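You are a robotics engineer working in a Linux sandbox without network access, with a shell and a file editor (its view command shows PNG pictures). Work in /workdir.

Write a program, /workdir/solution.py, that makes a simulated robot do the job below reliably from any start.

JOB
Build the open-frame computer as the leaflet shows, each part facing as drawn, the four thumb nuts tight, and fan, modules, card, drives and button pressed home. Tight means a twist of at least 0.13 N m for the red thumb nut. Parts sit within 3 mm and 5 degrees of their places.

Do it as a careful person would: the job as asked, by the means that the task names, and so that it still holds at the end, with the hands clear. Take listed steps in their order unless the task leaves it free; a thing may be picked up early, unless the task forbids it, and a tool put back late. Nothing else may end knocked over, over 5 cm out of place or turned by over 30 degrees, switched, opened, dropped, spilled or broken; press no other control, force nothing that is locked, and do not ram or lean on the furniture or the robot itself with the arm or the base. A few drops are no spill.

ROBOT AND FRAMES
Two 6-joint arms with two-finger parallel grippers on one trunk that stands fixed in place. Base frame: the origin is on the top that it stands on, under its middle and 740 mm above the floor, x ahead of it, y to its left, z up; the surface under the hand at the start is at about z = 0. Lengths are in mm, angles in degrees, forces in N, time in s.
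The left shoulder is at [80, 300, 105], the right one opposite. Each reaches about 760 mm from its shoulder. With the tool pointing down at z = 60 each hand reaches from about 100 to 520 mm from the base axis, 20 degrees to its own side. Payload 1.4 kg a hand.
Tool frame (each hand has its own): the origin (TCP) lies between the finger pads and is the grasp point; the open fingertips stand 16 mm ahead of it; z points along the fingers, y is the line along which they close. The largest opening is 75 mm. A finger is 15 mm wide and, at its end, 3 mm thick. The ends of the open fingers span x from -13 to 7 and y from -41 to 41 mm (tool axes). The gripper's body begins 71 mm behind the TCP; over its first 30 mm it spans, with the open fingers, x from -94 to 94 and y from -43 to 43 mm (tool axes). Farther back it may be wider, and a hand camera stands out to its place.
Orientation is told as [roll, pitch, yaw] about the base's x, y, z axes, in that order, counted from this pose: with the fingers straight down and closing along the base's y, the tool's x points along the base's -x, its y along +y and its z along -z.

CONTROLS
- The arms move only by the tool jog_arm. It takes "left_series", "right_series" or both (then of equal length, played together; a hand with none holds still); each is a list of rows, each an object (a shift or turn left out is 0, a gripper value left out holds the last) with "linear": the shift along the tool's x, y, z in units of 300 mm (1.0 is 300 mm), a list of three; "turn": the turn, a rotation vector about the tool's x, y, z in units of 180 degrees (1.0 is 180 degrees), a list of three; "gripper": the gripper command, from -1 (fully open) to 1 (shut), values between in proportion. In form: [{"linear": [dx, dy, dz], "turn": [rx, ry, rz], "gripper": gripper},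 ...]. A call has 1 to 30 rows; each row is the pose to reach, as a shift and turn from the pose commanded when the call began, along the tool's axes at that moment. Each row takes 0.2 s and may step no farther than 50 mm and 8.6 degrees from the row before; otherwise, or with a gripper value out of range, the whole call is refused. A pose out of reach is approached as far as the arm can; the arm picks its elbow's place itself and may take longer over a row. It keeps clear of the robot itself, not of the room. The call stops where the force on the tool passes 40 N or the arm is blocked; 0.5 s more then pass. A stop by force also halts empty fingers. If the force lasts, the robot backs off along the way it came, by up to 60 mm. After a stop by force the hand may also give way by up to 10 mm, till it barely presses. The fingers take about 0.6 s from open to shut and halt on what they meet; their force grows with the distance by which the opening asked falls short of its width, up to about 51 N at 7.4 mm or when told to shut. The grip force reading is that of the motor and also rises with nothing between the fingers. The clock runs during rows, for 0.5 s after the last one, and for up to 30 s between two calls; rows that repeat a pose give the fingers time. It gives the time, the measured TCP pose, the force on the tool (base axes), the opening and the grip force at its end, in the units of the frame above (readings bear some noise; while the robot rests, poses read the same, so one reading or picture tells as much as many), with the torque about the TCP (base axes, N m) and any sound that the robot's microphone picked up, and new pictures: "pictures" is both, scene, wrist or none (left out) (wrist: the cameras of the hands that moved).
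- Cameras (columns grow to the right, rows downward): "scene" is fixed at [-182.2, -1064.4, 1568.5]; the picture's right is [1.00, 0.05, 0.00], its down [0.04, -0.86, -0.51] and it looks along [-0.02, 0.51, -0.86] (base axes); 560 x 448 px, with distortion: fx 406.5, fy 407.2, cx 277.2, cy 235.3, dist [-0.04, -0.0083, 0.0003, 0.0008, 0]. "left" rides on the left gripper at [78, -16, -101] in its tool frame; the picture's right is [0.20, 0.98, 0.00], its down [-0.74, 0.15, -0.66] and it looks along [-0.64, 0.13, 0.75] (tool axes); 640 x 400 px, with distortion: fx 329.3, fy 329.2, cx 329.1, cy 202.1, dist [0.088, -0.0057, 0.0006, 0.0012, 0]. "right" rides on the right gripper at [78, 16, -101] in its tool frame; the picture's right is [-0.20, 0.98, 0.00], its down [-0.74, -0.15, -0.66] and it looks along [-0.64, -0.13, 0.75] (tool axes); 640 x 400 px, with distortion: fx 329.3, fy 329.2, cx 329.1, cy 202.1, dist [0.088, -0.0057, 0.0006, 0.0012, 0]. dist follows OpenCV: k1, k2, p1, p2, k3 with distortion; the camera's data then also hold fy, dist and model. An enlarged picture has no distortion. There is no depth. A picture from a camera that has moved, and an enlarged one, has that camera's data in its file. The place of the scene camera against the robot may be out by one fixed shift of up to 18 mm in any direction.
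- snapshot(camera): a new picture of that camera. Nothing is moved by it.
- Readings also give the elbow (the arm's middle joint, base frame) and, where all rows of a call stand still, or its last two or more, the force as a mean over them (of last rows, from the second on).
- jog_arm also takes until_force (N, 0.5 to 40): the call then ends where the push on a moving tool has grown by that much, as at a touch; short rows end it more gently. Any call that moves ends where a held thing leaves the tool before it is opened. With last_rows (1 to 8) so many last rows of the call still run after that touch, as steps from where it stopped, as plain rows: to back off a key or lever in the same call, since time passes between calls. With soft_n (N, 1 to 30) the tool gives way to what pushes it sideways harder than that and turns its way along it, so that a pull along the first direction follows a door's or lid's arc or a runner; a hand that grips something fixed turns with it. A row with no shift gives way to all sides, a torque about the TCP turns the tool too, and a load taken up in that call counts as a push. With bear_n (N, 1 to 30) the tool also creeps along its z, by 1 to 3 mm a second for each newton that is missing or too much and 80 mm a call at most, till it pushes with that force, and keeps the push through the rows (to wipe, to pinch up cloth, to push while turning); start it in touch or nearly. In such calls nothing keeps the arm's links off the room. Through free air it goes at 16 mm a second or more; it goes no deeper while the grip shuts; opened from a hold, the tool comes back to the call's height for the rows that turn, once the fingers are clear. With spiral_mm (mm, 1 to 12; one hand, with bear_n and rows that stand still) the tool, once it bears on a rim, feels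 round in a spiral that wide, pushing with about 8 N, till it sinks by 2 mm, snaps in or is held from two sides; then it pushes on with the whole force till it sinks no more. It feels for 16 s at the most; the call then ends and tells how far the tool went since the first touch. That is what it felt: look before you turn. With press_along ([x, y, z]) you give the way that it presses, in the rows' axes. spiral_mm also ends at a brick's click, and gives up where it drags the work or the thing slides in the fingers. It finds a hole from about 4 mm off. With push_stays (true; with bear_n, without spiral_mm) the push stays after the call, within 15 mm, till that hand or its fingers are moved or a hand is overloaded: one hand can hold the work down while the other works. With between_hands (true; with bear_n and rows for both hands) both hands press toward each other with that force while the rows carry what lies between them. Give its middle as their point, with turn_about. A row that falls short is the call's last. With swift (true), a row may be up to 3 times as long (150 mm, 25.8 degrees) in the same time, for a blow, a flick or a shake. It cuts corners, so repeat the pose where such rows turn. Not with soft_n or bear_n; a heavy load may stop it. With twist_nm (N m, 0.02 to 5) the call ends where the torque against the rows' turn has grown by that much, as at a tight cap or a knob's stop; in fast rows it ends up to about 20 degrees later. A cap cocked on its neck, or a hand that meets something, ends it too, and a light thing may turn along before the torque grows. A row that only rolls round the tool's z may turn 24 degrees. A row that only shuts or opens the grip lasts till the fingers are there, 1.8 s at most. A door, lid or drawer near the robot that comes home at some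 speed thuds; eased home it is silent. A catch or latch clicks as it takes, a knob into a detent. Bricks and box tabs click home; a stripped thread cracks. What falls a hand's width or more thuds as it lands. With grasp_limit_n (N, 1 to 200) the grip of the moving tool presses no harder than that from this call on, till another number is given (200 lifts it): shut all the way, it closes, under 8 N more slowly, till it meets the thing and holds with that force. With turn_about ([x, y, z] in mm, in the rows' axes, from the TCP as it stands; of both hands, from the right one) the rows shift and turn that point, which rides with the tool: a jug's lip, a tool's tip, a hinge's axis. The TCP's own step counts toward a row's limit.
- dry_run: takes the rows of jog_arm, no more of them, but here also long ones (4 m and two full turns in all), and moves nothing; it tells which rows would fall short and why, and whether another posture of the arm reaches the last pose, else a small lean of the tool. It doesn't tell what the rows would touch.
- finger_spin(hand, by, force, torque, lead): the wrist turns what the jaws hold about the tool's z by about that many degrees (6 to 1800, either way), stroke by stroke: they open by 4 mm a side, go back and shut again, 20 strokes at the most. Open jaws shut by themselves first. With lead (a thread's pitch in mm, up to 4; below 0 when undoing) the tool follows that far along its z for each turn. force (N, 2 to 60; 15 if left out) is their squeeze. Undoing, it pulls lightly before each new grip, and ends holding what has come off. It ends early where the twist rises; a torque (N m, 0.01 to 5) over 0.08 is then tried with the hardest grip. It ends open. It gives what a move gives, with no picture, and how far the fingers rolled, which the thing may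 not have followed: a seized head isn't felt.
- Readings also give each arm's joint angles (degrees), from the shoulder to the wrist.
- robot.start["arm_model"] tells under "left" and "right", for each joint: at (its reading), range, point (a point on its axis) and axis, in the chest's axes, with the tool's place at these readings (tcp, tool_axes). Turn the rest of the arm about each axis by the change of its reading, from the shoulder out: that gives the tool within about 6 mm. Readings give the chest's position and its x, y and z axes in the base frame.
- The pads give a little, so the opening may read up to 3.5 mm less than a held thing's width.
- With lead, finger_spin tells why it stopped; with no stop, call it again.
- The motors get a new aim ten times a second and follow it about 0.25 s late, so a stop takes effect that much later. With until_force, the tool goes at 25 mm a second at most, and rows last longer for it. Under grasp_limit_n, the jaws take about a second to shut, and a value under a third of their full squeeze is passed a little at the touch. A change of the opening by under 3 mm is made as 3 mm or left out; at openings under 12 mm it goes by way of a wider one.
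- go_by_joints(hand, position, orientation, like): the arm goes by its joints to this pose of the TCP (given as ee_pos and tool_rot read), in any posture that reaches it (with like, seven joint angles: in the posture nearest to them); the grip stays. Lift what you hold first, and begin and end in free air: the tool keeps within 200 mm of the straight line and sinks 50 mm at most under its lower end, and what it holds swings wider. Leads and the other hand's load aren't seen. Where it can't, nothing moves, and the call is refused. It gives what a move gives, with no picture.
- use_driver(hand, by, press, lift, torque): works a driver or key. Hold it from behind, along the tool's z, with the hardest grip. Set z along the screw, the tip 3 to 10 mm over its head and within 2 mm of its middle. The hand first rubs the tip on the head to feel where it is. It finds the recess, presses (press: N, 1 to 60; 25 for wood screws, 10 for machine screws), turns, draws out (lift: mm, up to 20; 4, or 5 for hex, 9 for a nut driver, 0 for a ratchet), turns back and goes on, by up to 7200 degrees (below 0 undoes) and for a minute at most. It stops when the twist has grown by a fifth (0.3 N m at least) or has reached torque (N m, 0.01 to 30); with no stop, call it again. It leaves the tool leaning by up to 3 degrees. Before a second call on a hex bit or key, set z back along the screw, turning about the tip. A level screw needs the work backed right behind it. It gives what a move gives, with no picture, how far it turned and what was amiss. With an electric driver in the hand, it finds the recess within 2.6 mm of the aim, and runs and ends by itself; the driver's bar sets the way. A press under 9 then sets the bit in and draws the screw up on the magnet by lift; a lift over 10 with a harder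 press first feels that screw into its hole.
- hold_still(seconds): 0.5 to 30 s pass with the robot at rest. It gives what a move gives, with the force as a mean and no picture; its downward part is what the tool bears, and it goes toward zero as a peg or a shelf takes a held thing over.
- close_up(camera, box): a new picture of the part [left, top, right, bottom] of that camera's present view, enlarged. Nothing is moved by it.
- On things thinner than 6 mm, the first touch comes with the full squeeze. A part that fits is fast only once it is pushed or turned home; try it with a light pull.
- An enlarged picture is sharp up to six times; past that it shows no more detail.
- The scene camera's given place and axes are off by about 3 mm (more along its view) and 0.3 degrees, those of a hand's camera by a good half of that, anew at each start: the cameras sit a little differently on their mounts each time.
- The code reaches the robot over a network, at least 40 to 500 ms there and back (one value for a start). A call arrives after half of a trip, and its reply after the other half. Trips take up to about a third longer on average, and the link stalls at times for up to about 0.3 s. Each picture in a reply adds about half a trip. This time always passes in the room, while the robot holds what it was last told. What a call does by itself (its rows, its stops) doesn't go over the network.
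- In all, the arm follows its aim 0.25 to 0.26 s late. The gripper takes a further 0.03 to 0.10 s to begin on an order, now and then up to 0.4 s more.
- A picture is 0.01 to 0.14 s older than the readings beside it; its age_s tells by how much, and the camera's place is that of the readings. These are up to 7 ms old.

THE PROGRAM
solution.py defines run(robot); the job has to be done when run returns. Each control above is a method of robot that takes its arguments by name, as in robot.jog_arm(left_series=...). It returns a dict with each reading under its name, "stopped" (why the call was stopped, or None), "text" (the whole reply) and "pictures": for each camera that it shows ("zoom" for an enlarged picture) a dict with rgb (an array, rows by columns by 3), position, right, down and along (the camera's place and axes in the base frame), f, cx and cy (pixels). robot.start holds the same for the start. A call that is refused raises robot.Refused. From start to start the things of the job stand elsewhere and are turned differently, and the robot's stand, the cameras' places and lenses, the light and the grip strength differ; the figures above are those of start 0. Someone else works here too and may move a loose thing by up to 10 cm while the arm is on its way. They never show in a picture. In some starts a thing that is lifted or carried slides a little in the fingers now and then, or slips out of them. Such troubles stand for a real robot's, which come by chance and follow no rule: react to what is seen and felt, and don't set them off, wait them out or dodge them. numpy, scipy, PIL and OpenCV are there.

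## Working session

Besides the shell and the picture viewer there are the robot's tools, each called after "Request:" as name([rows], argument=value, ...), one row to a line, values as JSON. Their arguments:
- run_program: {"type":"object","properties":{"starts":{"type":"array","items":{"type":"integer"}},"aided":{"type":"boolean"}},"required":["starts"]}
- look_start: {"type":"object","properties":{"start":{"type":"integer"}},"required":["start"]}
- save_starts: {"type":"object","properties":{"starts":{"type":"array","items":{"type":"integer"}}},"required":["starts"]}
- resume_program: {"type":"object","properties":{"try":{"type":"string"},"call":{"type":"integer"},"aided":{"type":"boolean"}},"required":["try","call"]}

Start 0 reads:
time: 0.0
left_ee_pos: [398.2, 293.1, 121.7]
left_tool_rot: [-0.9, -1.0, 0.2]
left_force: [0.1, 0.1, 0.4]
left_ft_torque: [-0.04, 0.04, 0.02]
left_gripper_width: 74.9
left_grip_force: 0.1
left_joint angles: [0.7, 23.7, 0.0, 76.4, 78.8, 89.1, 0.8]
left_elbow: [186.1, 299.1, 347.0]
right_ee_pos: [187.4, -631.0, 116.8]
right_tool_rot: [-0.4, 0.5, -1.0]
right_force: [0.1, -0.6, 0.0]
right_ft_torque: [-0.04, 0.01, -0.05]
right_gripper_width: 74.9
right_grip_force: 0.1
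right_joint angles: [-62.4, 22.5, 0.0, 79.6, 77.9, 90.6, -61.4]
right_elbow: [116.0, -407.0, 348.9]
chest position: [-0.0, 0.0, 105.1]
chest axes: [[1.0, 0.0, 0.0], [0.0, 1.0, 0.0], [0.0, 0.0, 1.0]]
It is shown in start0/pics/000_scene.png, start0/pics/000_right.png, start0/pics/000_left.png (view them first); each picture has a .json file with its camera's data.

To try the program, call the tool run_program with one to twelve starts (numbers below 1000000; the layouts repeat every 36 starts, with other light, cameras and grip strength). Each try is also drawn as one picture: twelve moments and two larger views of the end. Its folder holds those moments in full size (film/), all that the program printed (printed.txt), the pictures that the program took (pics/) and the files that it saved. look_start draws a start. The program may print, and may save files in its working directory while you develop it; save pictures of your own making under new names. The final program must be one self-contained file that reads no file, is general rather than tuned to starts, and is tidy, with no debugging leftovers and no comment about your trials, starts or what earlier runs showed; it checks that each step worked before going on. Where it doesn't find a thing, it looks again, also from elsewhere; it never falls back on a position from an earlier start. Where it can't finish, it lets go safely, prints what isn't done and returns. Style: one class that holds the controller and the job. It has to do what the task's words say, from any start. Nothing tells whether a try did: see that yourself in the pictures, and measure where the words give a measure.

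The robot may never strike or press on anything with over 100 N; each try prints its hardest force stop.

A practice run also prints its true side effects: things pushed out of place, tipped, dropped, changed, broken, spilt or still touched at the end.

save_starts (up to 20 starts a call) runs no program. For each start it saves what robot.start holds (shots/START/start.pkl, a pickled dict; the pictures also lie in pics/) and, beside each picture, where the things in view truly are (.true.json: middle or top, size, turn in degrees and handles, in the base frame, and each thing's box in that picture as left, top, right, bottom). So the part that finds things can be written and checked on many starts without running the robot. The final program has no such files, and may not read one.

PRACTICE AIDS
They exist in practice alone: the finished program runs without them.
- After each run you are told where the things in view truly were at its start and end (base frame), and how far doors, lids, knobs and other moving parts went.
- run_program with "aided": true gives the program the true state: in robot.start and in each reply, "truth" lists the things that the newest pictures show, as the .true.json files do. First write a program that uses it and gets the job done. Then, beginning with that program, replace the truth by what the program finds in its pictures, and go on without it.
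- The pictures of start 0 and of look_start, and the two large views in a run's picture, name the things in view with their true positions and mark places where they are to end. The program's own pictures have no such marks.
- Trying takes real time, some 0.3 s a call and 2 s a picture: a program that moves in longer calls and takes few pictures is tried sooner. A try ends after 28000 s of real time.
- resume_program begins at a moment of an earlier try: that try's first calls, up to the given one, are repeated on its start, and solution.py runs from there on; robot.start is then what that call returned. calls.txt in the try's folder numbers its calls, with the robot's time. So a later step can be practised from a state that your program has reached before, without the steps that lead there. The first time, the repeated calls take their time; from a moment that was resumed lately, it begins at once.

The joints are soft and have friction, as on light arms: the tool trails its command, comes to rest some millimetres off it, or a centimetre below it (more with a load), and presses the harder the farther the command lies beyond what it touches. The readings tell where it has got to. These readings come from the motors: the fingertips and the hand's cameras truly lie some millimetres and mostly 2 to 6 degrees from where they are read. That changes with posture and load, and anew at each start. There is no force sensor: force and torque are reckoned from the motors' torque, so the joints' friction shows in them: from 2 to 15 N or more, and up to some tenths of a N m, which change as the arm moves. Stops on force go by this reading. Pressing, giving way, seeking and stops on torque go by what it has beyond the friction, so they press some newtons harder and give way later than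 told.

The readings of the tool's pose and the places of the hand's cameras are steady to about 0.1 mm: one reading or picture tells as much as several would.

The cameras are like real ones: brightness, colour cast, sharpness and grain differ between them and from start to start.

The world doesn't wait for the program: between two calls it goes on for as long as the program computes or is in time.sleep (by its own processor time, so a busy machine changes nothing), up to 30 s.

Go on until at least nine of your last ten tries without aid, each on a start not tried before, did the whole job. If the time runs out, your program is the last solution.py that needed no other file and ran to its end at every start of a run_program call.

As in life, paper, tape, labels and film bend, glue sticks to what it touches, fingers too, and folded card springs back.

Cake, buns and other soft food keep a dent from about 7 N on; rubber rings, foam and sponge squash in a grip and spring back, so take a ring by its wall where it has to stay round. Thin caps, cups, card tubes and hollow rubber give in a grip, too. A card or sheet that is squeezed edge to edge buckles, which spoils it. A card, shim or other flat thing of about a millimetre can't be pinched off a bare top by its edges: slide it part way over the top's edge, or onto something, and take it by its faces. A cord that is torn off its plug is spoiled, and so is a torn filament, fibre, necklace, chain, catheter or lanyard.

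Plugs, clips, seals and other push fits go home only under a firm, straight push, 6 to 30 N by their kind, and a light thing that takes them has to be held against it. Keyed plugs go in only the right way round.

```bash
cd /workdir; ls -laR . | head -50; cat start0/pics/*.json; nproc; free -g; python3 -V; pip list 2>/dev/null
```

```text
.:
total 16
drwxr-xr-x  4 agent agent 4096 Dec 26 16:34 .
drwxr-xr-x 22 root  root  4096 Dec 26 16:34 ..
drwxr-xr-x  2 agent agent 4096 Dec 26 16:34 pics
drwxr-xr-x  3 agent agent 4096 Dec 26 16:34 start0

./pics:
total 8
drwxr-xr-x 2 agent agent 4096 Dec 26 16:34 .
drwxr-xr-x 4 agent agent 4096 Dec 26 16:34 ..

./start0:
total 12
drwxr-xr-x 3 agent agent 4096 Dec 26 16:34 .
drwxr-xr-x 4 agent agent 4096 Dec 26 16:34 ..
drwxr-xr-x 2 agent agent 4096 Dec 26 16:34 pics

./start0/pics:
total 1032
drwxr-xr-x 2 agent agent   4096 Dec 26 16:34 .
drwxr-xr-x 3 agent agent   4096 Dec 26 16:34 ..
-rw-r--r-- 1 agent agent    272 Jan  1  1970 000_left.json
-rw-r--r-- 1 agent agent 288561 Jan  1  1970 000_left.png
-rw-r--r-- 1 agent agent    275 Jan  1  1970 000_right.json
-rw-r--r-- 1 agent agent 376661 Jan  1  1970 000_right.png
-rw-r--r-- 1 agent agent    274 Jan  1  1970 000_scene.json
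-rw-r--r-- 1 agent agent 366012 Jan  1  1970 000_scene.png
{"position": [319.0, 278.0, 222.1], "right": [-0.2074, 0.9781, -0.0178], "down": [0.7254, 0.166, 0.6681], "along": [0.6564, 0.1256, -0.7439], "f": 329.3, "cx": 329.1, "cy": 202.1, "fy": 329.2, "dist": [0.088, -0.0057, 0.0006, 0.0012, 0], "model": "radial", "age_s": 0.028}{"position": [111.1, -613.3, 217.7], "right": [0.2186, 0.9758, -0.0068], "down": [0.7407, -0.1614, 0.6521], "along": [0.6352, -0.1476, -0.7581], "f": 329.3, "cx": 329.1, "cy": 202.1, "fy": 329.2, "dist": [0.088, -0.0057, 0.0006, 0.0012, 0], "model": "radial", "age_s": 0.028}{"position": [-182.2, -1064.4, 1568.5], "right": [0.999, 0.0458, 0.0], "down": [0.0394, -0.8593, -0.5099], "along": [-0.0233, 0.5094, -0.8602], "f": 406.5, "cx": 277.2, "cy": 235.3, "fy": 407.2, "dist": [-0.04, -0.0083, 0.0003, 0.0008, 0], "model": "radial", "age_s": 0.105}2
               total        used        free      shared  buff/cache   available
Mem:               3           0           3           0           0           3
Swap:              0           0           0
Python 3.13.15
```

View /workdir/start0/pics/000_scene.png

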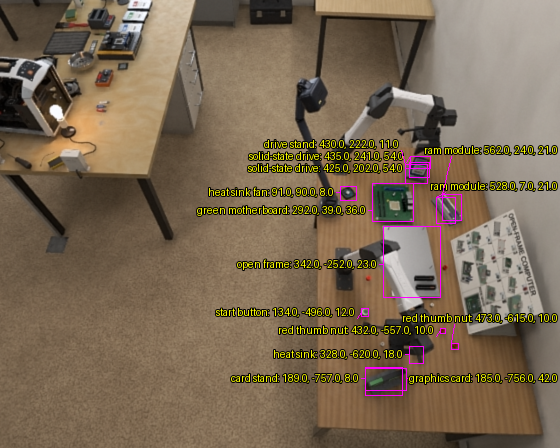

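View /workdir/start0/pics/000_left.png

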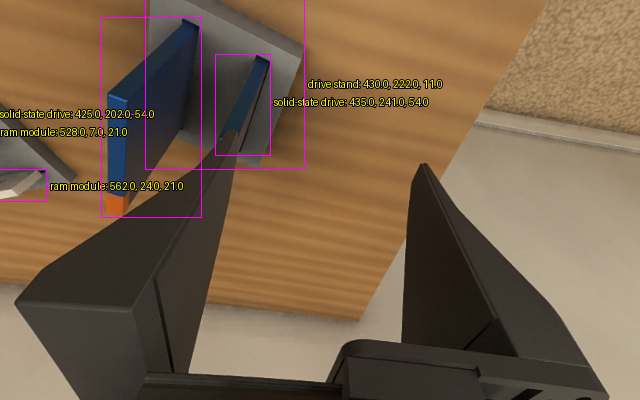

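View /workdir/start0/pics/000_right.png

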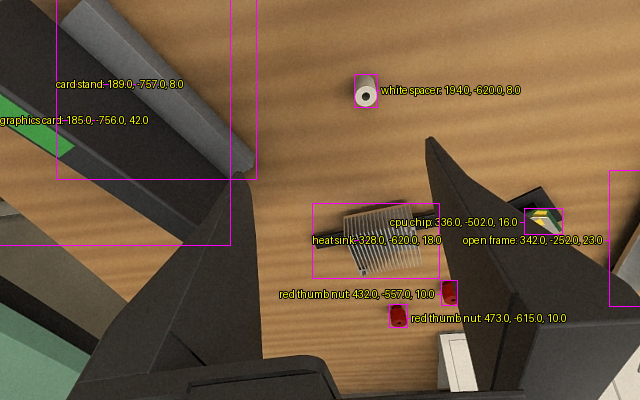

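Request:
save_starts(starts=[0,1,2,3,4,5,6,7,8,9,10,11,12,13,14,15,16,17,18,19])

```text
shots/0: start.pkl, pics/000_scene.true.json, pics/000_right.true.json, pics/000_left.true.json
shots/1: start.pkl, pics/000_scene.true.json, pics/000_right.true.json, pics/000_left.true.json
shots/2: start.pkl, pics/000_scene.true.json, pics/000_right.true.json, pics/000_left.true.json
shots/3: start.pkl, pics/000_scene.true.json, pics/000_right.true.json, pics/000_left.true.json
shots/4: start.pkl, pics/000_scene.true.json, pics/000_right.true.json, pics/000_left.true.json
shots/5: start.pkl, pics/000_scene.true.json, pics/000_right.true.json, pics/000_left.true.json
shots/6: start.pkl, pics/000_scene.true.json, pics/000_right.true.json, pics/000_left.true.json
shots/7: start.pkl, pics/000_scene.true.json, pics/000_right.true.json, pics/000_left.true.json
shots/8: start.pkl, pics/000_scene.true.json, pics/000_right.true.json, pics/000_left.true.json
shots/9: start.pkl, pics/000_scene.true.json, pics/000_right.true.json, pics/000_left.true.json
shots/10: start.pkl, pics/000_scene.true.json, pics/000_right.true.json, pics/000_left.true.json
shots/11: start.pkl, pics/000_scene.true.json, pics/000_right.true.json, pics/000_left.true.json
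shots/12: start.pkl, pics/000_scene.true.json, pics/000_right.true.json, pics/000_left.true.json
shots/13: start.pkl, pics/000_scene.true.json, pics/000_right.true.json, pics/000_left.true.json
shots/14: start.pkl, pics/000_scene.true.json, pics/000_right.true.json, pics/000_left.true.json
shots/15: start.pkl, pics/000_scene.true.json, pics/000_right.true.json, pics/000_left.true.json
shots/16: start.pkl, pics/000_scene.true.json, pics/000_right.true.json, pics/000_left.true.json
shots/17: start.pkl, pics/000_scene.true.json, pics/000_right.true.json, pics/000_left.true.json
shots/18: start.pkl, pics/000_scene.true.json, pics/000_right.true.json, pics/000_left.true.json
shots/19: start.pkl, pics/000_scene.true.json, pics/000_right.true.json, pics/000_left.true.json
```

Request:
look_start(start=1)

```text
time: 0.0
left_ee_pos: [187.1, 630.7, 107.0]
left_tool_rot: [0.3, 0.5, 1.1]
left_force: [-0.1, 0.0, -0.2]
left_ft_torque: [-0.01, -0.02, 0.02]
left_gripper_width: 74.9
left_grip_force: 0.1
left_joint angles: [-62.5, 22.4, 0.0, 81.8, 75.7, 90.6, -61.4]
left_elbow: [116.0, 406.8, 349.1]
right_ee_pos: [398.3, -294.8, 121.3]
right_tool_rot: [0.6, 1.1, -0.1]
right_force: [0.0, -0.1, 0.6]
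right_ft_torque: [-0.02, 0.02, -0.02]
right_gripper_width: 74.9
right_grip_force: 0.0
right_joint angles: [0.5, 25.8, 0.0, 73.8, 81.4, 89.4, 0.6]
right_elbow: [195.0, -298.9, 343.0]
chest position: [0.1, 0.2, 105.0]
chest axes: [[1.0, 0.0, 0.0], [0.0, 1.0, 0.0], [0.0, 0.0, 1.0]]
pictures: runs/002_start1/pics/000_scene.png, runs/002_start1/pics/000_right.png, runs/002_start1/pics/000_left.png
```

```bash
cd /workdir; cat shots/0/pics/000_scene.true.json; echo; cat shots/0/pics/000_right.true.json; echo; python3 -c "
import pickle
d=pickle.load(open('shots/0/start.pkl','rb'))
for k,v in d.items():
    if k=='pictures':
        for c,p in v.items(): print(c,{a:(b if a!='rgb' else b.shape) for a,b in p.items()})
    else: print(k,repr(v))
"
```

```text
{"time_s": 0.0, "things": [{"name": "open frame", "centre": [342.0, -252.0, 23.0], "size": [336.0, 196.0, 46.0], "yaw": -88.0, "tilt": 0, "foot_top_z": [0.0, 46.0], "box": [383, 226, 440, 297]}, {"name": "green motherboard", "centre": [292.0, 39.0, 36.0], "size": [203.0, 170.0, 32.0], "yaw": -90.0, "tilt": 0, "foot_top_z": [20.0, 52.0], "box": [372, 183, 413, 221]}, {"name": "white spacer", "centre": [194.0, -620.0, 8.0], "size": [13.0, 13.0, 16.0], "yaw": -143.0, "tilt": 0, "foot_top_z": [0.0, 16.0]}, {"name": "cpu chip", "centre": [336.0, -502.0, 16.0], "size": [38.0, 38.0, 4.0], "yaw": -59.0, "tilt": 0, "foot_top_z": [14.0, 19.0]}, {"name": "heat sink", "centre": [328.0, -620.0, 18.0], "size": [128.0, 56.0, 35.0], "yaw": -84.0, "tilt": 0, "foot_top_z": [0.0, 35.0], "box": [409, 346, 423, 363]}, {"name": "red thumb nut", "centre": [473.0, -615.0, 10.0], "size": [18.0, 18.0, 20.0], "yaw": -132.0, "tilt": 0, "foot_top_z": [0.0, 20.0], "box": [451, 343, 458, 349]}, {"name": "red thumb nut", "centre": [432.0, -557.0, 10.0], "size":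 [18.0, 18.0, 20.0], "yaw": -86.0, "tilt": 0, "foot_top_z": [0.0, 20.0], "box": [440, 328, 445, 333]}, {"name": "heat sink fan", "centre": [91.0, 90.0, 8.0], "size": [56.0, 56.0, 15.0], "yaw": 33.0, "tilt": 0, "foot_top_z": [0.0, 15.0], "box": [340, 186, 356, 200]}, {"name": "ram module", "centre": [528.0, 7.0, 21.0], "size": [133.0, 7.0, 34.0], "yaw": -65.0, "tilt": 4, "foot_top_z": [4.0, 38.0], "box": [436, 197, 455, 223]}, {"name": "ram module", "centre": [562.0, 24.0, 21.0], "size": [133.0, 7.0, 34.0], "yaw": -65.0, "tilt": 4, "foot_top_z": [4.0, 38.0], "box": [442, 194, 461, 220]}, {"name": "graphics card", "centre": [185.0, -756.0, 42.0], "size": [18.0, 144.0, 76.0], "yaw": -68.0, "tilt": 2, "foot_top_z": [4.0, 80.0], "box": [365, 368, 406, 390]}, {"name": "solid-state drive", "centre": [425.0, 202.0, 54.0], "size": [7.0, 70.0, 100.0], "yaw": -104.0, "tilt": 0, "foot_top_z": [4.0, 104.0], "box": [409, 162, 429, 177]}, {"name": "solid-state drive", "centre": [435.0, 241.0, 54.0], "size": [7.0, 70.0, 100.0], "yaw": -104.0, "tilt": 0, "foot_top_z": [4.0, 104.0], "box": [410, 156, 430, 168]}, {"name": "start button", "centre": [134.0, -496.0, 12.0], "size": [27.0, 27.0, 24.0], "yaw": -113.0, "tilt": 0, "foot_top_z": [0.0, 24.0], "box": [361, 308, 368, 316]}, {"name": "drive stand", "centre": [430.0, 222.0, 11.0], "size": [80.0, 90.0, 22.0], "yaw": -104.0, "tilt": 0, "foot_top_z": [0.0, 22.0], "box": [405, 164, 427, 183]}, {"name": "card stand", "centre": [189.0, -757.0, 8.0], "size": [60.0, 120.0, 15.0], "yaw": -68.0, "tilt": 0, "foot_top_z": [0.0, 15.0], "box": [365, 367, 402, 395]}]}
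{"time_s": 0.0, "things": [{"name": "open frame", "centre": [342.0, -252.0, 23.0], "size": [336.0, 196.0, 46.0], "yaw": -88.0, "tilt": 0, "foot_top_z": [0.0, 46.0], "box": [609, 170, 674, 306]}, {"name": "green motherboard", "centre": [292.0, 39.0, 36.0], "size": [203.0, 170.0, 32.0], "yaw": -90.0, "tilt": 0, "foot_top_z": [20.0, 52.0]}, {"name": "white spacer", "centre": [194.0, -620.0, 8.0], "size": [13.0, 13.0, 16.0], "yaw": -143.0, "tilt": 0, "foot_top_z": [0.0, 16.0], "box": [354, 74, 377, 107]}, {"name": "cpu chip", "centre": [336.0, -502.0, 16.0], "size": [38.0, 38.0, 4.0], "yaw": -59.0, "tilt": 0, "foot_top_z": [14.0, 19.0], "box": [524, 208, 562, 234]}, {"name": "heat sink", "centre": [328.0, -620.0, 18.0], "size": [128.0, 56.0, 35.0], "yaw": -84.0, "tilt": 0, "foot_top_z": [0.0, 35.0], "box": [312, 203, 439, 278]}, {"name": "red thumb nut", "centre": [473.0, -615.0, 10.0], "size": [18.0, 18.0, 20.0], "yaw": -132.0, "tilt": 0, "foot_top_z": [0.0, 20.0], "box": [389, 304, 407, 327]}, {"name": "red thumb nut", "centre": [432.0, -557.0, 10.0], "size": [18.0, 18.0, 20.0], "yaw": -86.0, "tilt": 0, "foot_top_z": [0.0, 20.0], "box": [441, 280, 457, 305]}, {"name": "heat sink fan", "centre": [91.0, 90.0, 8.0], "size": [56.0, 56.0, 15.0], "yaw": 33.0, "tilt": 0, "foot_top_z": [0.0, 15.0]}, {"name": "ram module", "centre": [528.0, 7.0, 21.0], "size": [133.0, 7.0, 34.0], "yaw": -65.0, "tilt": 4, "foot_top_z": [4.0, 38.0]}, {"name": "ram module", "centre": [562.0, 24.0, 21.0], "size": [133.0, 7.0, 34.0], "yaw": -65.0, "tilt": 4, "foot_top_z": [4.0, 38.0]}, {"name": "graphics card", "centre": [185.0, -756.0, 42.0], "size": [18.0, 144.0, 76.0], "yaw": -68.0, "tilt": 2, "foot_top_z": [4.0, 80.0], "box": [-19, -8, 230, 245]}, {"name": "solid-state drive", "centre": [425.0, 202.0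, 54.0], "size": [7.0, 70.0, 100.0], "yaw": -104.0, "tilt": 0, "foot_top_z": [4.0, 104.0]}, {"name": "solid-state drive", "centre": [435.0, 241.0, 54.0], "size": [7.0, 70.0, 100.0], "yaw": -104.0, "tilt": 0, "foot_top_z": [4.0, 104.0]}, {"name": "start button", "centre": [134.0, -496.0, 12.0], "size": [27.0, 27.0, 24.0], "yaw": -113.0, "tilt": 0, "foot_top_z": [0.0, 24.0]}, {"name": "drive stand", "centre": [430.0, 222.0, 11.0], "size": [80.0, 90.0, 22.0], "yaw": -104.0, "tilt": 0, "foot_top_z": [0.0, 22.0]}, {"name": "card stand", "centre": [189.0, -757.0, 8.0], "size": [60.0, 120.0, 15.0], "yaw": -68.0, "tilt": 0, "foot_top_z": [0.0, 15.0], "box": [56, -9, 256, 179]}]}
stopped None
text 'time: 0.0\nleft_ee_pos: [398.2, 293.1, 121.7]\nleft_tool_rot: [-0.9, -1.0, 0.2]\nleft_force: [0.1, 0.1, 0.4]\nleft_ft_torque: [-0.04, 0.04, 0.02]\nleft_gripper_width: 74.9\nleft_grip_force: 0.1\nleft_joint angles: [0.7, 23.7, 0.0, 76.4, 78.8, 89.1, 0.8]\nleft_elbow: [186.1, 299.1, 347.0]\nright_ee_pos: [187.4, -631.0, 116.8]\nright_tool_rot: [-0.4, 0.5, -1.0]\nright_force: [0.1, -0.6, 0.0]\nright_ft_torque: [-0.04, 0.01, -0.05]\nright_gripper_width: 74.9\nright_grip_force: 0.1\nright_joint angles: [-62.4, 22.5, 0.0, 79.6, 77.9, 90.6, -61.4]\nright_elbow: [116.0, -407.0, 348.9]\nchest position: [-0.0, 0.0, 105.1]\nchest axes: [[1.0, 0.0, 0.0], [0.0, 1.0, 0.0], [0.0, 0.0, 1.0]]'
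time 0.0
left_ee_pos [398.2, 293.1, 121.7]
left_tool_rot [-0.9, -1.0, 0.2]
left_force [0.1, 0.1, 0.4]
left_ft_torque [-0.04, 0.04, 0.02]
left_gripper_width 74.9
left_grip_force 0.1
left_joint angles [0.7, 23.7, 0.0, 76.4, 78.8, 89.1, 0.8]
left_elbow [186.1, 299.1, 347.0]
right_ee_pos [187.4, -631.0, 116.8]
right_tool_rot [-0.4, 0.5, -1.0]
right_force [0.1, -0.6, 0.0]
right_ft_torque [-0.04, 0.01, -0.05]
right_gripper_width 74.9
right_grip_force 0.1
right_joint angles [-62.4, 22.5, 0.0, 79.6, 77.9, 90.6, -61.4]
right_elbow [116.0, -407.0, 348.9]
chest position [-0.0, 0.0, 105.1]
chest axes [[1.0, 0.0, 0.0], [0.0, 1.0, 0.0], [0.0, 0.0, 1.0]]
scene {'position': array([ -182.2, -1064.4,  1568.5]), 'right': array([0.999 , 0.0458, 0.    ]), 'down': array([ 0.0394, -0.8593, -0.5099]), 'along': array([-0.0233,  0.5094, -0.8602]), 'f': 406.5, 'cx': 277.2, 'cy': 235.3, 'fy': 407.2, 'dist': array([-0.04  , -0.0083,  0.0003,  0.0008,  0.    ]), 'model': 'radial', 'age_s': 0.105, 'rgb': (448, 560, 3)}
right {'position': array([ 111.1, -613.3,  217.7]), 'right': array([ 0.2186,  0.9758, -0.0068]), 'down': array([ 0.7407, -0.1614,  0.6521]), 'along': array([ 0.6352, -0.1476, -0.7581]), 'f': 329.3, 'cx': 329.1, 'cy': 202.1, 'fy': 329.2, 'dist': array([ 0.088 , -0.0057,  0.0006,  0.0012,  0.    ]), 'model': 'radial', 'age_s': 0.028, 'rgb': (400, 640, 3)}
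left {'position': array([319. , 278. , 222.1]), 'right': array([-0.2074,  0.9781, -0.0178]), 'down': array([0.7254, 0.166 , 0.6681]), 'along': array([ 0.6564,  0.1256, -0.7439]), 'f': 329.3, 'cx': 329.1, 'cy': 202.1, 'fy': 329.2, 'dist': array([ 0.088 , -0.0057,  0.0006,  0.0012,  0.    ]), 'model': 'radial', 'age_s': 0.028, 'rgb': (400, 640, 3)}
arm_model {'left': {'at': [0.66, 23.71, 0.0, 76.43, 78.83, 89.14, 0.85], 'range': [[-148.0, 173.0], [-88.0, 118.0], [0.0, 0.0], [2.0, 175.0], [-88.0, 88.0], [2.0, 178.0], [-118.0, 118.0]], 'point': [[60.0, 300.0, -40.9], [80.0, 299.7, 0.0], [80.0, 299.7, 0.0], [186.2, 298.5, 241.7], [437.9, 295.6, 257.7], [478.7, 295.2, 184.4], [439.8, 295.1, 148.4]], 'axis': [[0.0, 0.0, -1.0], [0.0115, 0.9999, 0.0], [0.0, 0.0, 0.0], [0.0115, 0.9999, 0.0], [0.0115, 0.9999, 0.0], [0.9998, -0.0115, 0.0179], [-0.0178, 0.0152, 0.9997]], 'slides': [False, False, False, False, False, False, False], 'tcp': [398.2, 293.0, 16.6], 'tool_axes': [[-0.9998, -0.0032, -0.0177], [-0.003, 0.9999, -0.0152], [0.0178, -0.0152, -0.9997]]}, 'right': {'at': [-62.39, 22.47, 0.0, 79.57, 77.87, 90.57, -61.37], 'range': [[-148.0, 173.0], [-88.0, 118.0], [0.0, 0.0], [2.0, 175.0], [-88.0, 88.0], [2.0, 178.0], [-118.0, 118.0]], 'point': [[60.0, -300.0, -40.9], [69.3, -317.7, 0.0], [69.3, -317.7, 0.0], [116.1, -407.1, 244.0], [232.9, -630.5, 251.5], [251.3, -665.6, 177.6], [232.7, -630.9, 142.3]], 'axis': [[0.0, 0.0, 1.0], [0.8861, 0.4635, 0.0], [0.0, 0.0, 0.0], [0.8861, 0.4635, 0.0], [0.8861, 0.4635, 0.0], [-0.4635, 0.8861, -0.0016], [-0.008, -0.006, -1.0]], 'slides': [False, False, False, False, False, False, False], 'tcp': [187.6, -630.9, 11.6], 'tool_axes': [[-0.9998, 0.0178, 0.0079], [0.0178, 0.9998, -0.0061], [-0.008, -0.006, -1.0]]}}
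```

View /workdir/runs/002_start1/pics/000_scene.png

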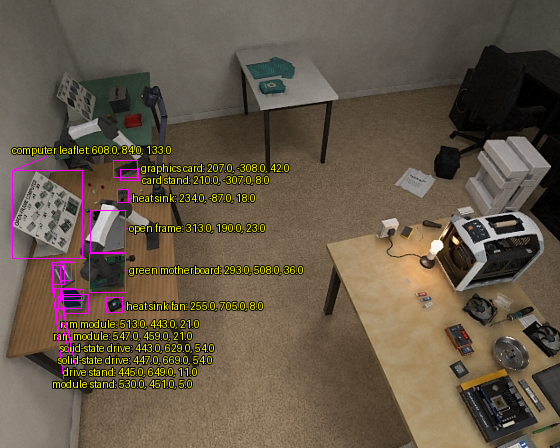

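Request:
save_starts(starts=[20,21,22,23,24,25,26,27,28,29,30,31,32,33,34,35,36,37])

```text
shots/20: start.pkl, pics/000_scene.true.json, pics/000_right.true.json, pics/000_left.true.json
shots/21: start.pkl, pics/000_scene.true.json, pics/000_right.true.json, pics/000_left.true.json
shots/22: start.pkl, pics/000_scene.true.json, pics/000_right.true.json, pics/000_left.true.json
shots/23: start.pkl, pics/000_scene.true.json, pics/000_right.true.json, pics/000_left.true.json
shots/24: start.pkl, pics/000_scene.true.json, pics/000_right.true.json, pics/000_left.true.json
shots/25: start.pkl, pics/000_scene.true.json, pics/000_right.true.json, pics/000_left.true.json
shots/26: start.pkl, pics/000_scene.true.json, pics/000_right.true.json, pics/000_left.true.json
shots/27: start.pkl, pics/000_scene.true.json, pics/000_right.true.json, pics/000_left.true.json
shots/28: start.pkl, pics/000_scene.true.json, pics/000_right.true.json, pics/000_left.true.json
shots/29: start.pkl, pics/000_scene.true.json, pics/000_right.true.json, pics/000_left.true.json
shots/30: start.pkl, pics/000_scene.true.json, pics/000_right.true.json, pics/000_left.true.json
shots/31: start.pkl, pics/000_scene.true.json, pics/000_right.true.json, pics/000_left.true.json
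shots/32: start.pkl, pics/000_scene.true.json, pics/000_right.true.json, pics/000_left.true.json
shots/33: start.pkl, pics/000_scene.true.json, pics/000_right.true.json, pics/000_left.true.json
shots/34: start.pkl, pics/000_scene.true.json, pics/000_right.true.json, pics/000_left.true.json
shots/35: start.pkl, pics/000_scene.true.json, pics/000_right.true.json, pics/000_left.true.json
shots/36: start.pkl, pics/000_scene.true.json, pics/000_right.true.json, pics/000_left.true.json
shots/37: start.pkl, pics/000_scene.true.json, pics/000_right.true.json, pics/000_left.true.json
```

```bash
cd /workdir; cat > tab.py <<'E'
import json,pickle,glob,sys
import numpy as np
for s in range(38):
    d=pickle.load(open(f'shots/{s}/start.pkl','rb'))
    th={}
    for c in ['scene','left','right']:
        for t in json.load(open(f'shots/{s}/pics/000_{c}.true.json'))['things']:
            th[(t['name'],tuple(t['centre']))]=t
    print('==',s,'L',d['left_ee_pos'],'R',d['right_ee_pos'],'cam',d['pictures']['scene']['position'],d['pictures']['scene']['rgb'].shape,d['pictures']['scene']['f'])
    print('   ','; '.join(f"{t['name'].split()[-1] if 'stand' not in t['name'] else t['name']} {int(t['centre'][0])},{int(t['centre'][1])}@{int(t['yaw'])}" for k,t in sorted(th.items())))
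E
sleep 5; python3 tab.py
```

```text
== 0 L [398.2, 293.1, 121.7] R [187.4, -631.0, 116.8] cam [ -182.2 -1064.4  1568.5] (448, 560, 3) 406.5
    card stand 189,-757@-68; chip 336,-502@-59; drive stand 430,222@-104; card 185,-756@-68; motherboard 292,39@-90; sink 328,-620@-84; fan 91,90@33; frame 342,-252@-88; module 528,7@-65; module 562,24@-65; nut 432,-557@-86; nut 473,-615@-132; drive 425,202@-104; drive 435,241@-104; button 134,-496@-113; spacer 194,-620@-143
== 1 L [187.1, 630.7, 107.0] R [398.3, -294.8, 121.3] cam [-327.5 1654.3 1488.9] (448, 560, 3) 336.3
    card stand 210,-307@-61; leaflet 608,84@-95; drive stand 445,649@-96; card 207,-308@-61; motherboard 293,508@-91; sink 234,-87@-96; fan 255,705@-70; module stand 530,451@-64; frame 313,190@-90; module 513,443@-64; module 547,459@-64; nut 367,-199@108; nut 453,-246@94; drive 443,629@-96; drive 447,669@-96; spacer 419,-171@-85
== 2 L [397.3, 293.6, 113.0] R [252.1, -482.9, 122.4] cam [ -490.3 -1067.1  1432.1] (448, 560, 3) 367.4
    card stand 352,-575@-101; chip 332,-303@-78; drive stand 337,446@-103; card 350,-573@-101; motherboard 269,232@-96; fan 195,391@96; module stand 431,220@-83; frame 312,-70@-89; module 413,217@-83; module 450,222@-83; nut 272,-469@168; nut 402,-298@-14; drive 333,426@-103; drive 341,465@-103; spacer 360,-368@-134; spacer 382,-470@-137
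== 3 L [187.3, 628.8, 106.4] R [397.7, -294.4, 121.7] cam [ -674.9 -1690.   1559.9] (448, 560, 3) 494.3
    card stand 217,-358@-65; drive stand 331,624@-93; card 214,-358@-65; motherboard 304,453@-86; sink 500,-249@39; fan 152,670@-136; module stand 475,474@-106; frame 344,149@-96; module 457,480@-106; module 493,469@-106; nut 388,-125@-69; drive 328,600@-93; drive 332,643@-93; button 483,-77@-94
== 4 L [398.6, 293.8, 112.5] R [398.6, -293.3, 120.9] cam [-1266.6  -565.5  1496.3] (448, 560, 3) 337.8
    card stand 352,-346@-57; chip stand 223,-102@-92; leaflet 569,122@-92; chip 223,-102@-92; drive stand 233,645@-76; card 349,-347@-57; motherboard 265,454@-92; sink 470,-229@-6; fan 519,620@-13; module stand 423,441@-87; frame 260,148@-94; module 404,440@-87; module 441,442@-87; nut 426,159@64; drive 228,664@-76; drive 238,626@-76
== 5 L [397.9, 293.5, 124.2] R [86.5, -639.5, 121.3] cam [ -615.  -1126.7  1519.4] (448, 560, 3) 354.9
    chip 413,-510@-79; drive stand 376,244@-90; card 376,-772@-107; motherboard 317,60@-89; sink 241,-526@-69; fan 149,183@-13; frame 333,-254@-101; module 435,45@-90; module 473,45@-90; nut 266,-642@-66; nut 340,-614@7; nut 435,-616@17; drive 376,224@-90; drive 376,264@-90; button 102,-640@-147; spacer 152,-536@118
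== 6 L [398.3, 293.4, 113.7] R [398.2, -293.3, 122.0] cam [ -573.5 -1760.8  1011.8] (448, 560, 3) 438.9
    chip stand 347,-258@-112; chip 347,-258@-112; card 379,-528@-101; motherboard 311,243@-93; sink 161,-395@-78; fan 228,422@24; module stand 516,249@-83; frame 249,12@-179; module 497,247@-83; module 534,252@-83; nut 366,-339@-150; nut 419,-239@32; nut 445,-399@75; drive 352,437@-113; drive 368,473@-113; button 320,-618@118
== 7 L [397.0, 293.9, 112.8] R [399.3, -293.6, 121.2] cam [ -949.  -1208.3  1539.7] (448, 560, 3) 403.2
    card stand 414,-394@-125; leaflet 625,32@-91; card 412,-392@-125; motherboard 310,387@-88; sink 427,-256@-167; fan 114,480@-70; module stand 555,358@-69; frame 313,90@-90; module 537,351@-69; module 573,365@-69; drive 297,570@-112; drive 312,607@-112; button 427,-154@178; spacer 443,173@-28
== 8 L [187.7, 629.9, 103.1] R [398.5, -293.6, 121.2] cam [-541.8 -855.7 1423.7] (448, 560, 3) 378.6
    card stand 210,-263@-56; chip stand 266,-40@-92; chip 266,-40@-92; drive stand 374,665@-106; card 207,-264@-56; motherboard 268,484@-94; sink 445,-70@83; fan 516,693@173; module stand 530,477@-104; frame 347,186@-90; module 511,481@-104; module 548,472@-104; nut 232,-395@72; drive 368,646@-106; drive 379,685@-106; button 500,347@5
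== 9 L [398.9, 293.8, 113.3] R [398.3, -294.1, 121.9] cam [-626.5 1525.  1336.8] (448, 560, 3) 326.4
    chip stand 335,-283@-91; chip 335,-283@-91; drive stand 338,468@-78; card 276,-576@-117; motherboard 299,255@-91; sink 382,-461@173; fan 469,439@143; module stand 465,260@-105; frame 311,-62@-92; module 447,265@-105; module 483,255@-105; nut 440,-300@-112; drive 334,487@-78; drive 343,448@-78; spacer 412,-362@95; spacer 485,-377@161
== 10 L [397.9, 292.6, 112.8] R [398.5, -293.9, 121.4] cam [-1439.   -518.3  1398.6] (448, 560, 3) 346.6
    chip 356,-124@-80; card 234,-365@-61; motherboard 312,395@-90; sink 106,-125@62; fan 156,396@162; module stand 482,418@-77; frame 313,90@-90; module 464,413@-77; module 501,422@-77; nut 474,-137@-85; drive 355,562@-97; drive 360,601@-97; button 387,-213@166; spacer 441,-87@-65; spacer 478,-85@-11; spacer 491,106@-80
== 11 L [397.9, 293.6, 105.2] R [399.1, -293.8, 121.5] cam [-1675.   1615.6   821.4] (448, 560, 3) 335.7
    card stand 349,-269@-106; leaflet 628,135@-90; drive stand 417,694@-83; card 346,-267@-106; motherboard 306,480@-90; sink 258,-21@99; fan 250,673@67; module stand 529,476@-54; frame 320,222@-3; module 514,465@-54; module 545,488@-54; drive 415,713@-83; drive 419,674@-83
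== 12 L [398.4, 292.6, 113.1] R [398.5, -294.1, 121.8] cam [-1014.3  1810.6  1262.6] (448, 560, 3) 350.8
    card stand 231,-247@-86; leaflet 633,315@-90; drive stand 422,717@-93; card 228,-246@-86; motherboard 251,546@-95; sink 477,-124@153; fan 103,690@-95; module stand 421,566@-76; frame 320,246@-90; module 403,561@-76; module 440,570@-76; nut 446,95@118; drive 421,697@-93; drive 423,737@-93; button 464,341@33; spacer 492,74@-99
== 13 L [397.4, 292.6, 115.8] R [398.5, -293.8, 123.3] cam [-1541.5  -561.4  1223.6] (448, 560, 3) 338.0
    card stand 201,-371@-118; chip stand 388,-155@-67; leaflet 604,66@-94; chip 388,-155@-67; drive stand 422,586@-101; card 199,-369@-118; motherboard 307,399@-92; sink 367,-302@-74; fan 162,424@-135; module stand 451,405@-92; frame 349,84@-86; module 432,405@-92; module 470,404@-92; drive 418,566@-101; drive 426,606@-101; spacer 488,-184@37
== 14 L [398.8, 293.0, 135.5] R [398.6, -293.9, 121.2] cam [-1193.8  -901.4  1419.5] (448, 560, 3) 344.0
    chip stand 300,-371@-96; leaflet 625,-222@-90; chip 300,-371@-96; drive stand 371,333@-115; card 311,-639@-90; motherboard 280,140@-92; sink 379,-505@-70; frame 300,-124@-16; module 518,127@-57; module 549,148@-57; nut 438,-368@68; nut 456,-297@120; drive 363,315@-115; drive 380,351@-115; spacer 371,-367@149; spacer 519,-491@45
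== 15 L [397.8, 293.3, 114.5] R [398.4, -294.2, 123.0] cam [-1336.3  1385.4  1505.4] (448, 560, 3) 283.0
    card stand 222,-328@-89; leaflet 516,166@-89; drive stand 202,672@-82; card 219,-326@-89; motherboard 180,504@-89; sink 278,-182@-71; fan 221,782@-164; module stand 353,540@-79; frame 220,209@-89; module 335,536@-79; module 372,543@-79; nut 355,233@91; nut 482,-96@-173; drive 199,692@-82; drive 205,653@-82
== 16 L [398.1, 292.3, 113.0] R [398.0, -294.1, 121.9] cam [-1162.5  -818.8  1165.2] (448, 560, 3) 339.6
    card stand 353,-245@-59; chip stand 280,-9@-67; leaflet 630,245@-89; chip 280,-9@-67; card 350,-245@-59; motherboard 303,545@-90; sink 454,-25@-90; fan 156,491@-37; module stand 450,480@-85; frame 259,224@91; module 431,478@-85; module 469,481@-85; nut 407,322@-62; drive 313,732@-93; drive 315,772@-93; button 226,-79@-68
== 17 L [397.5, 293.4, 112.5] R [399.0, -293.5, 121.2] cam [ -654.5 -1009.5  1154. ] (448, 560, 3) 361.1
    card stand 315,-229@-91; leaflet 603,245@-90; chip 279,-4@-69; card 312,-228@-91; motherboard 309,550@-90; sink 485,-80@-148; fan 85,626@-82; module stand 487,551@-95; frame 335,245@-86; module 468,553@-95; module 506,550@-95; nut 396,-350@116; nut 458,-233@174; drive 342,779@-72; drive 354,741@-72; button 147,177@-83
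== 18 L [397.4, 292.9, 105.5] R [399.4, -293.5, 123.6] cam [-1554.7 -1239.4  1305.7] (448, 560, 3) 395.1
    chip stand 388,-273@-54; chip 388,-273@-54; card 341,-525@-94; motherboard 286,256@-88; sink 111,-91@105; fan 549,385@19; frame 310,-45@-92; module 444,238@-87; module 482,240@-87; nut 429,-445@-129; nut 536,-320@28; drive 312,421@-108; drive 324,459@-108; button 96,-417@140; spacer 374,-461@85; spacer 469,-325@53
== 19 L [398.2, 293.1, 113.3] R [206.4, -516.0, 121.8] cam [-1563.6  -915.9  1075.9] (448, 560, 3) 331.3
    card stand 313,-530@-90; chip 362,-308@-125; card 310,-529@-90; motherboard 303,249@-92; sink 430,-410@16; fan 134,137@-171; frame 315,-47@-88; module 534,221@-76; module 571,229@-76; nut 292,-380@55; nut 297,-425@-92; nut 442,-510@-20; drive 375,451@-82; drive 381,411@-82; spacer 200,-492@22; spacer 382,-629@89
== 20 L [187.6, 630.4, 107.4] R [397.6, -294.1, 121.4] cam [-1274.3  -625.5  1373.3] (448, 560, 3) 341.4
    card stand 205,-352@-110; chip stand 461,36@-61; chip 461,36@-61; drive stand 372,632@-105; card 203,-350@-110; motherboard 304,451@-93; sink 256,-192@160; fan 24,462@124; module stand 527,448@-72; frame 328,206@-8; module 509,442@-72; module 545,454@-72; drive 367,613@-105; drive 377,651@-105; spacer 429,-116@-172; spacer 435,-364@-79
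== 21 L [396.8, 293.0, 113.5] R [398.4, -293.5, 121.4] cam [-1424.1  -741.8  1272.3] (448, 560, 3) 335.3
    card stand 283,-469@-117; drive stand 416,546@-111; card 280,-466@-117; motherboard 305,353@-89; fan 272,607@88; module stand 546,325@-121; frame 304,52@-88; module 529,335@-121; module 562,315@-121; nut 389,-319@-37; nut 393,-204@-73; drive 409,527@-111; drive 423,565@-111; button 483,-120@91; spacer 415,-162@138; spacer 496,-165@57
== 22 L [397.6, 292.7, 112.3] R [399.2, -293.5, 121.3] cam [-1673.  -1347.1  1543.7] (448, 560, 3) 451.8
    card stand 427,-333@-79; chip stand 373,-69@-98; leaflet 632,110@-90; chip 373,-69@-98; drive stand 280,640@-111; card 424,-333@-79; motherboard 304,451@-93; sink 476,-227@166; fan 386,642@84; module stand 473,431@-94; frame 322,157@-90; module 455,432@-94; module 492,430@-94; drive 273,622@-111; drive 287,659@-111; button 438,-104@87
== 23 L [397.5, 293.1, 112.7] R [397.8, -294.3, 121.6] cam [-1239.9 -1052.6  1297.1] (448, 560, 3) 346.8
    chip stand 302,-368@-118; chip 302,-368@-118; drive stand 451,313@-87; card 202,-659@-126; motherboard 273,143@-89; sink 500,-461@-174; fan 253,383@62; frame 331,-147@-92; module 424,132@-76; module 461,142@-76; nut 442,-394@-87; drive 450,336@-87; drive 452,293@-87; button 397,-404@-176; spacer 392,-355@112; spacer 500,-277@86
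== 24 L [397.5, 294.2, 112.1] R [397.5, -293.3, 121.0] cam [-1222.1  -827.3  1154.9] (448, 560, 3) 337.5
    card stand 305,-337@-76; chip stand 416,-68@-68; leaflet 611,113@-89; chip 416,-68@-68; drive stand 423,652@-104; card 302,-336@-76; motherboard 303,445@-90; fan 167,610@-93; module stand 463,445@-78; frame 292,157@-89; module 444,440@-78; module 481,449@-78; nut 433,104@-19; drive 418,633@-104; drive 428,672@-104; button 452,-306@116
== 25 L [397.3, 292.2, 112.1] R [398.8, -294.4, 121.5] cam [-1249.1  -773.   1127.9] (448, 560, 3) 333.3
    card stand 300,-212@-71; leaflet 621,224@-92; chip 391,-12@-70; card 296,-211@-71; motherboard 304,549@-90; sink 116,-70@-176; fan 167,771@-39; module stand 491,556@-97; frame 313,240@-90; module 472,558@-97; module 509,553@-97; nut 460,193@-158; drive 417,701@-101; drive 424,740@-101; button 466,144@138; spacer 554,-110@37
== 26 L [399.2, 294.3, 123.0] R [171.8, -533.1, 121.9] cam [-1236.3 -1057.2  1341.5] (448, 560, 3) 332.5
    chip 373,-505@-84; card 391,-739@-101; motherboard 268,50@-95; sink 76,-458@1; fan 281,225@-174; frame 278,-251@-87; module 478,11@-73; module 514,22@-73; nut 310,-528@-22; nut 450,-537@28; nut 467,-262@179; drive 381,275@-62; drive 399,239@-62; spacer 185,-572@97; spacer 212,-652@33; spacer 287,-567@-20
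== 27 L [397.7, 293.9, 112.3] R [399.2, -293.6, 121.0] cam [-1557.8  1413.8  1473. ] (448, 560, 3) 376.3
    drive stand 329,348@-94; card 417,-604@-97; motherboard 286,151@-89; sink 243,-578@150; fan 83,105@35; frame 316,-160@-89; module 484,145@-62; module 518,163@-62; nut 408,-409@140; nut 485,-381@147; drive 328,328@-94; drive 331,368@-94; button 472,-157@-172; spacer 372,-357@-172; spacer 454,-201@84; spacer 470,-332@173
== 28 L [397.3, 292.8, 113.8] R [397.8, -293.9, 122.3] cam [-1514.7  -885.8  1509.1] (448, 560, 3) 385.8
    card stand 420,-378@-106; chip stand 286,-167@-76; leaflet 608,65@-93; chip 286,-167@-76; drive stand 288,581@-113; card 418,-376@-106; motherboard 291,385@-91; sink 433,-184@-72; fan 167,562@-180; module stand 500,384@-78; frame 269,88@-89; module 482,380@-78; module 519,388@-78; drive 280,562@-113; drive 296,599@-113; spacer 520,-246@-32
== 29 L [397.7, 293.5, 112.9] R [398.4, -294.1, 121.2] cam [-994.  -781.4 1372.5] (448, 560, 3) 346.9
    card stand 332,-360@-96; chip stand 267,-89@-120; leaflet 612,97@-90; chip 267,-89@-120; card 329,-359@-96; motherboard 283,444@-91; sink 505,-249@-158; fan 107,496@109; module stand 493,428@-79; frame 313,140@-90; module 474,425@-79; module 511,432@-79; nut 465,-85@30; drive 422,619@-100; drive 428,659@-100; button 398,-256@-11
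== 30 L [190.6, 630.1, 103.1] R [399.1, -293.6, 121.6] cam [-540.1 -690.5 1551.5] (448, 560, 3) 341.6
    card stand 352,-322@-89; chip stand 280,-90@-99; chip 280,-90@-99; drive stand 350,617@-91; card 350,-321@-89; motherboard 269,440@-82; sink 309,-203@-79; fan 281,734@30; frame 264,127@91; module 487,397@-81; module 524,403@-81; nut 429,-157@-24; nut 443,-265@-60; drive 349,597@-91; drive 350,637@-91; spacer 417,-386@-166
== 31 L [398.3, 293.1, 113.2] R [398.1, -294.4, 122.0] cam [-1168.6 -1566.2   824.9] (448, 560, 3) 400.8
    card stand 408,-366@-83; leaflet 620,19@-89; drive stand 448,513@-61; card 405,-365@-83; motherboard 305,329@-90; sink 543,-244@-3; fan 26,124@-161; module stand 499,335@-107; frame 313,40@-89; module 481,340@-107; module 517,329@-107; nut 467,-119@85; drive 438,531@-61; drive 458,496@-61; spacer 409,-192@73
== 32 L [397.6, 293.4, 113.3] R [227.3, -501.6, 121.9] cam [-948.7 1821.4 1345.6] (448, 560, 3) 439.3
    chip 448,-293@-80; card 392,-659@-74; motherboard 311,150@-91; sink 258,-409@-79; fan 439,311@-30; frame 260,-105@-6; module 493,126@-110; module 528,113@-110; nut 221,-508@-99; nut 331,-323@6; nut 365,-379@106; drive 229,356@-69; drive 243,318@-69; button 393,-457@-168; spacer 196,-701@108; spacer 467,-496@-52
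== 33 L [397.9, 293.3, 109.2] R [398.9, -294.3, 122.2] cam [-1766.   1702.9  1269.5] (448, 560, 3) 386.7
    leaflet 561,148@-89; drive stand 226,608@-116; motherboard 227,397@-79; sink 290,-320@9; fan 388,539@-26; module stand 405,354@-86; frame 283,89@-88; module 386,352@-86; module 424,355@-86; nut 404,-416@155; drive 218,590@-116; drive 235,626@-116; spacer 418,-207@-140; spacer 429,-129@-120
== 34 L [398.4, 293.2, 112.9] R [397.3, -294.0, 121.8] cam [-1145.3  -816.   1217.4] (448, 560, 3) 342.0
    card stand 222,-326@-76; chip stand 447,-78@-120; chip 447,-78@-120; card 219,-325@-76; motherboard 284,451@-87; sink 307,-193@77; fan 178,625@169; module stand 490,423@-93; frame 319,151@-85; module 471,424@-93; module 509,422@-93; nut 426,-194@-165; drive 384,670@-54; drive 407,638@-54; button 478,155@-144; spacer 531,-265@-122
== 35 L [398.1, 292.7, 112.6] R [398.5, -294.0, 121.1] cam [-1634.2  1893.2  1314.2] (448, 560, 3) 384.6
    card stand 320,-189@-80; leaflet 617,333@-90; drive stand 464,725@-88; card 317,-188@-80; motherboard 319,553@-90; sink 480,-102@-18; fan 162,740@2; module stand 463,557@-90; frame 318,244@-93; module 444,557@-90; module 482,557@-90; nut 466,196@83; drive 463,745@-88; drive 464,705@-88
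== 36 L [398.3, 293.0, 121.7] R [187.5, -630.8, 116.6] cam [-1117.8 -1750.9  1184.6] (448, 560, 3) 410.1
    card stand 189,-757@-68; chip stand 336,-502@-59; chip 336,-502@-59; drive stand 430,222@-104; card 185,-756@-68; motherboard 292,39@-90; sink 328,-620@-84; frame 342,-252@-88; module 528,7@-65; module 562,24@-65; nut 432,-557@-86; nut 473,-615@-132; drive 425,202@-104; drive 435,241@-104; button 134,-496@-113; spacer 194,-620@-143
== 37 L [187.2, 630.9, 107.1] R [398.2, -294.8, 121.4] cam [-600.6 -944.4 1260.2] (448, 560, 3) 368.2
    card stand 210,-307@-61; chip 338,-42@-87; drive stand 445,649@-96; card 207,-308@-61; motherboard 293,508@-91; sink 234,-87@-96; fan 255,705@-70; frame 313,190@-90; module 513,443@-64; module 547,459@-64; nut 367,-199@108; nut 453,-246@94; drive 443,629@-96; drive 447,669@-96; button 444,-2@168; spacer 419,-171@-85
```

```bash
cd /workdir; cat > solution.py <<'E'
import numpy as np, os, sys, time
def run(robot):
    print(os.getcwd(), sys.version, os.listdir('.'))
    print([a for a in dir(robot) if not a.startswith('_')])
    print(robot.start.keys())
    print(robot.start.get('truth'))
    for box in ([450,205,560,345],[450,205,520,275],[450,265,530,345],[490,220,560,290],[490,270,560,340],[360,175,470,265],[360,220,460,300],[350,290,470,400],[330,150,440,230]):
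        r=robot.close_up(camera='scene',box=box)
        p=r['pictures']['zoom']
        print(r['text'], {k:(v if k!='rgb' else v.shape) for k,v in p.items()})
    try:
        import torch; print('torch')
    except Exception as e: print(e)
    import cv2, scipy; print(cv2.__version__, scipy.__version__, np.__version__)
E
python3 -c "
import cv2,scipy,numpy;print(cv2.__version__,scipy.__version__,numpy.__version__)
import pkgutil;print(sorted(m.name for m in pkgutil.iter_modules() if 'site-packages' in str(m.module_finder)))"; which gcc g++ cc
```

```text
4.12.0 1.16.1 2.3.5
['OpenGL', 'PIL', 'absl', 'etils', 'fsspec', 'glfw', 'importlib_resources', 'mujoco', 'numpy', 'scipy', 'typing_extensions', 'zipp']which: no gcc in (/usr/local/sbin:/usr/local/bin:/usr/sbin:/usr/bin:/sbin:/bin)
which: no g++ in (/usr/local/sbin:/usr/local/bin:/usr/sbin:/usr/bin:/sbin:/bin)
which: no cc in (/usr/local/sbin:/usr/local/bin:/usr/sbin:/usr/bin:/sbin:/bin)
```

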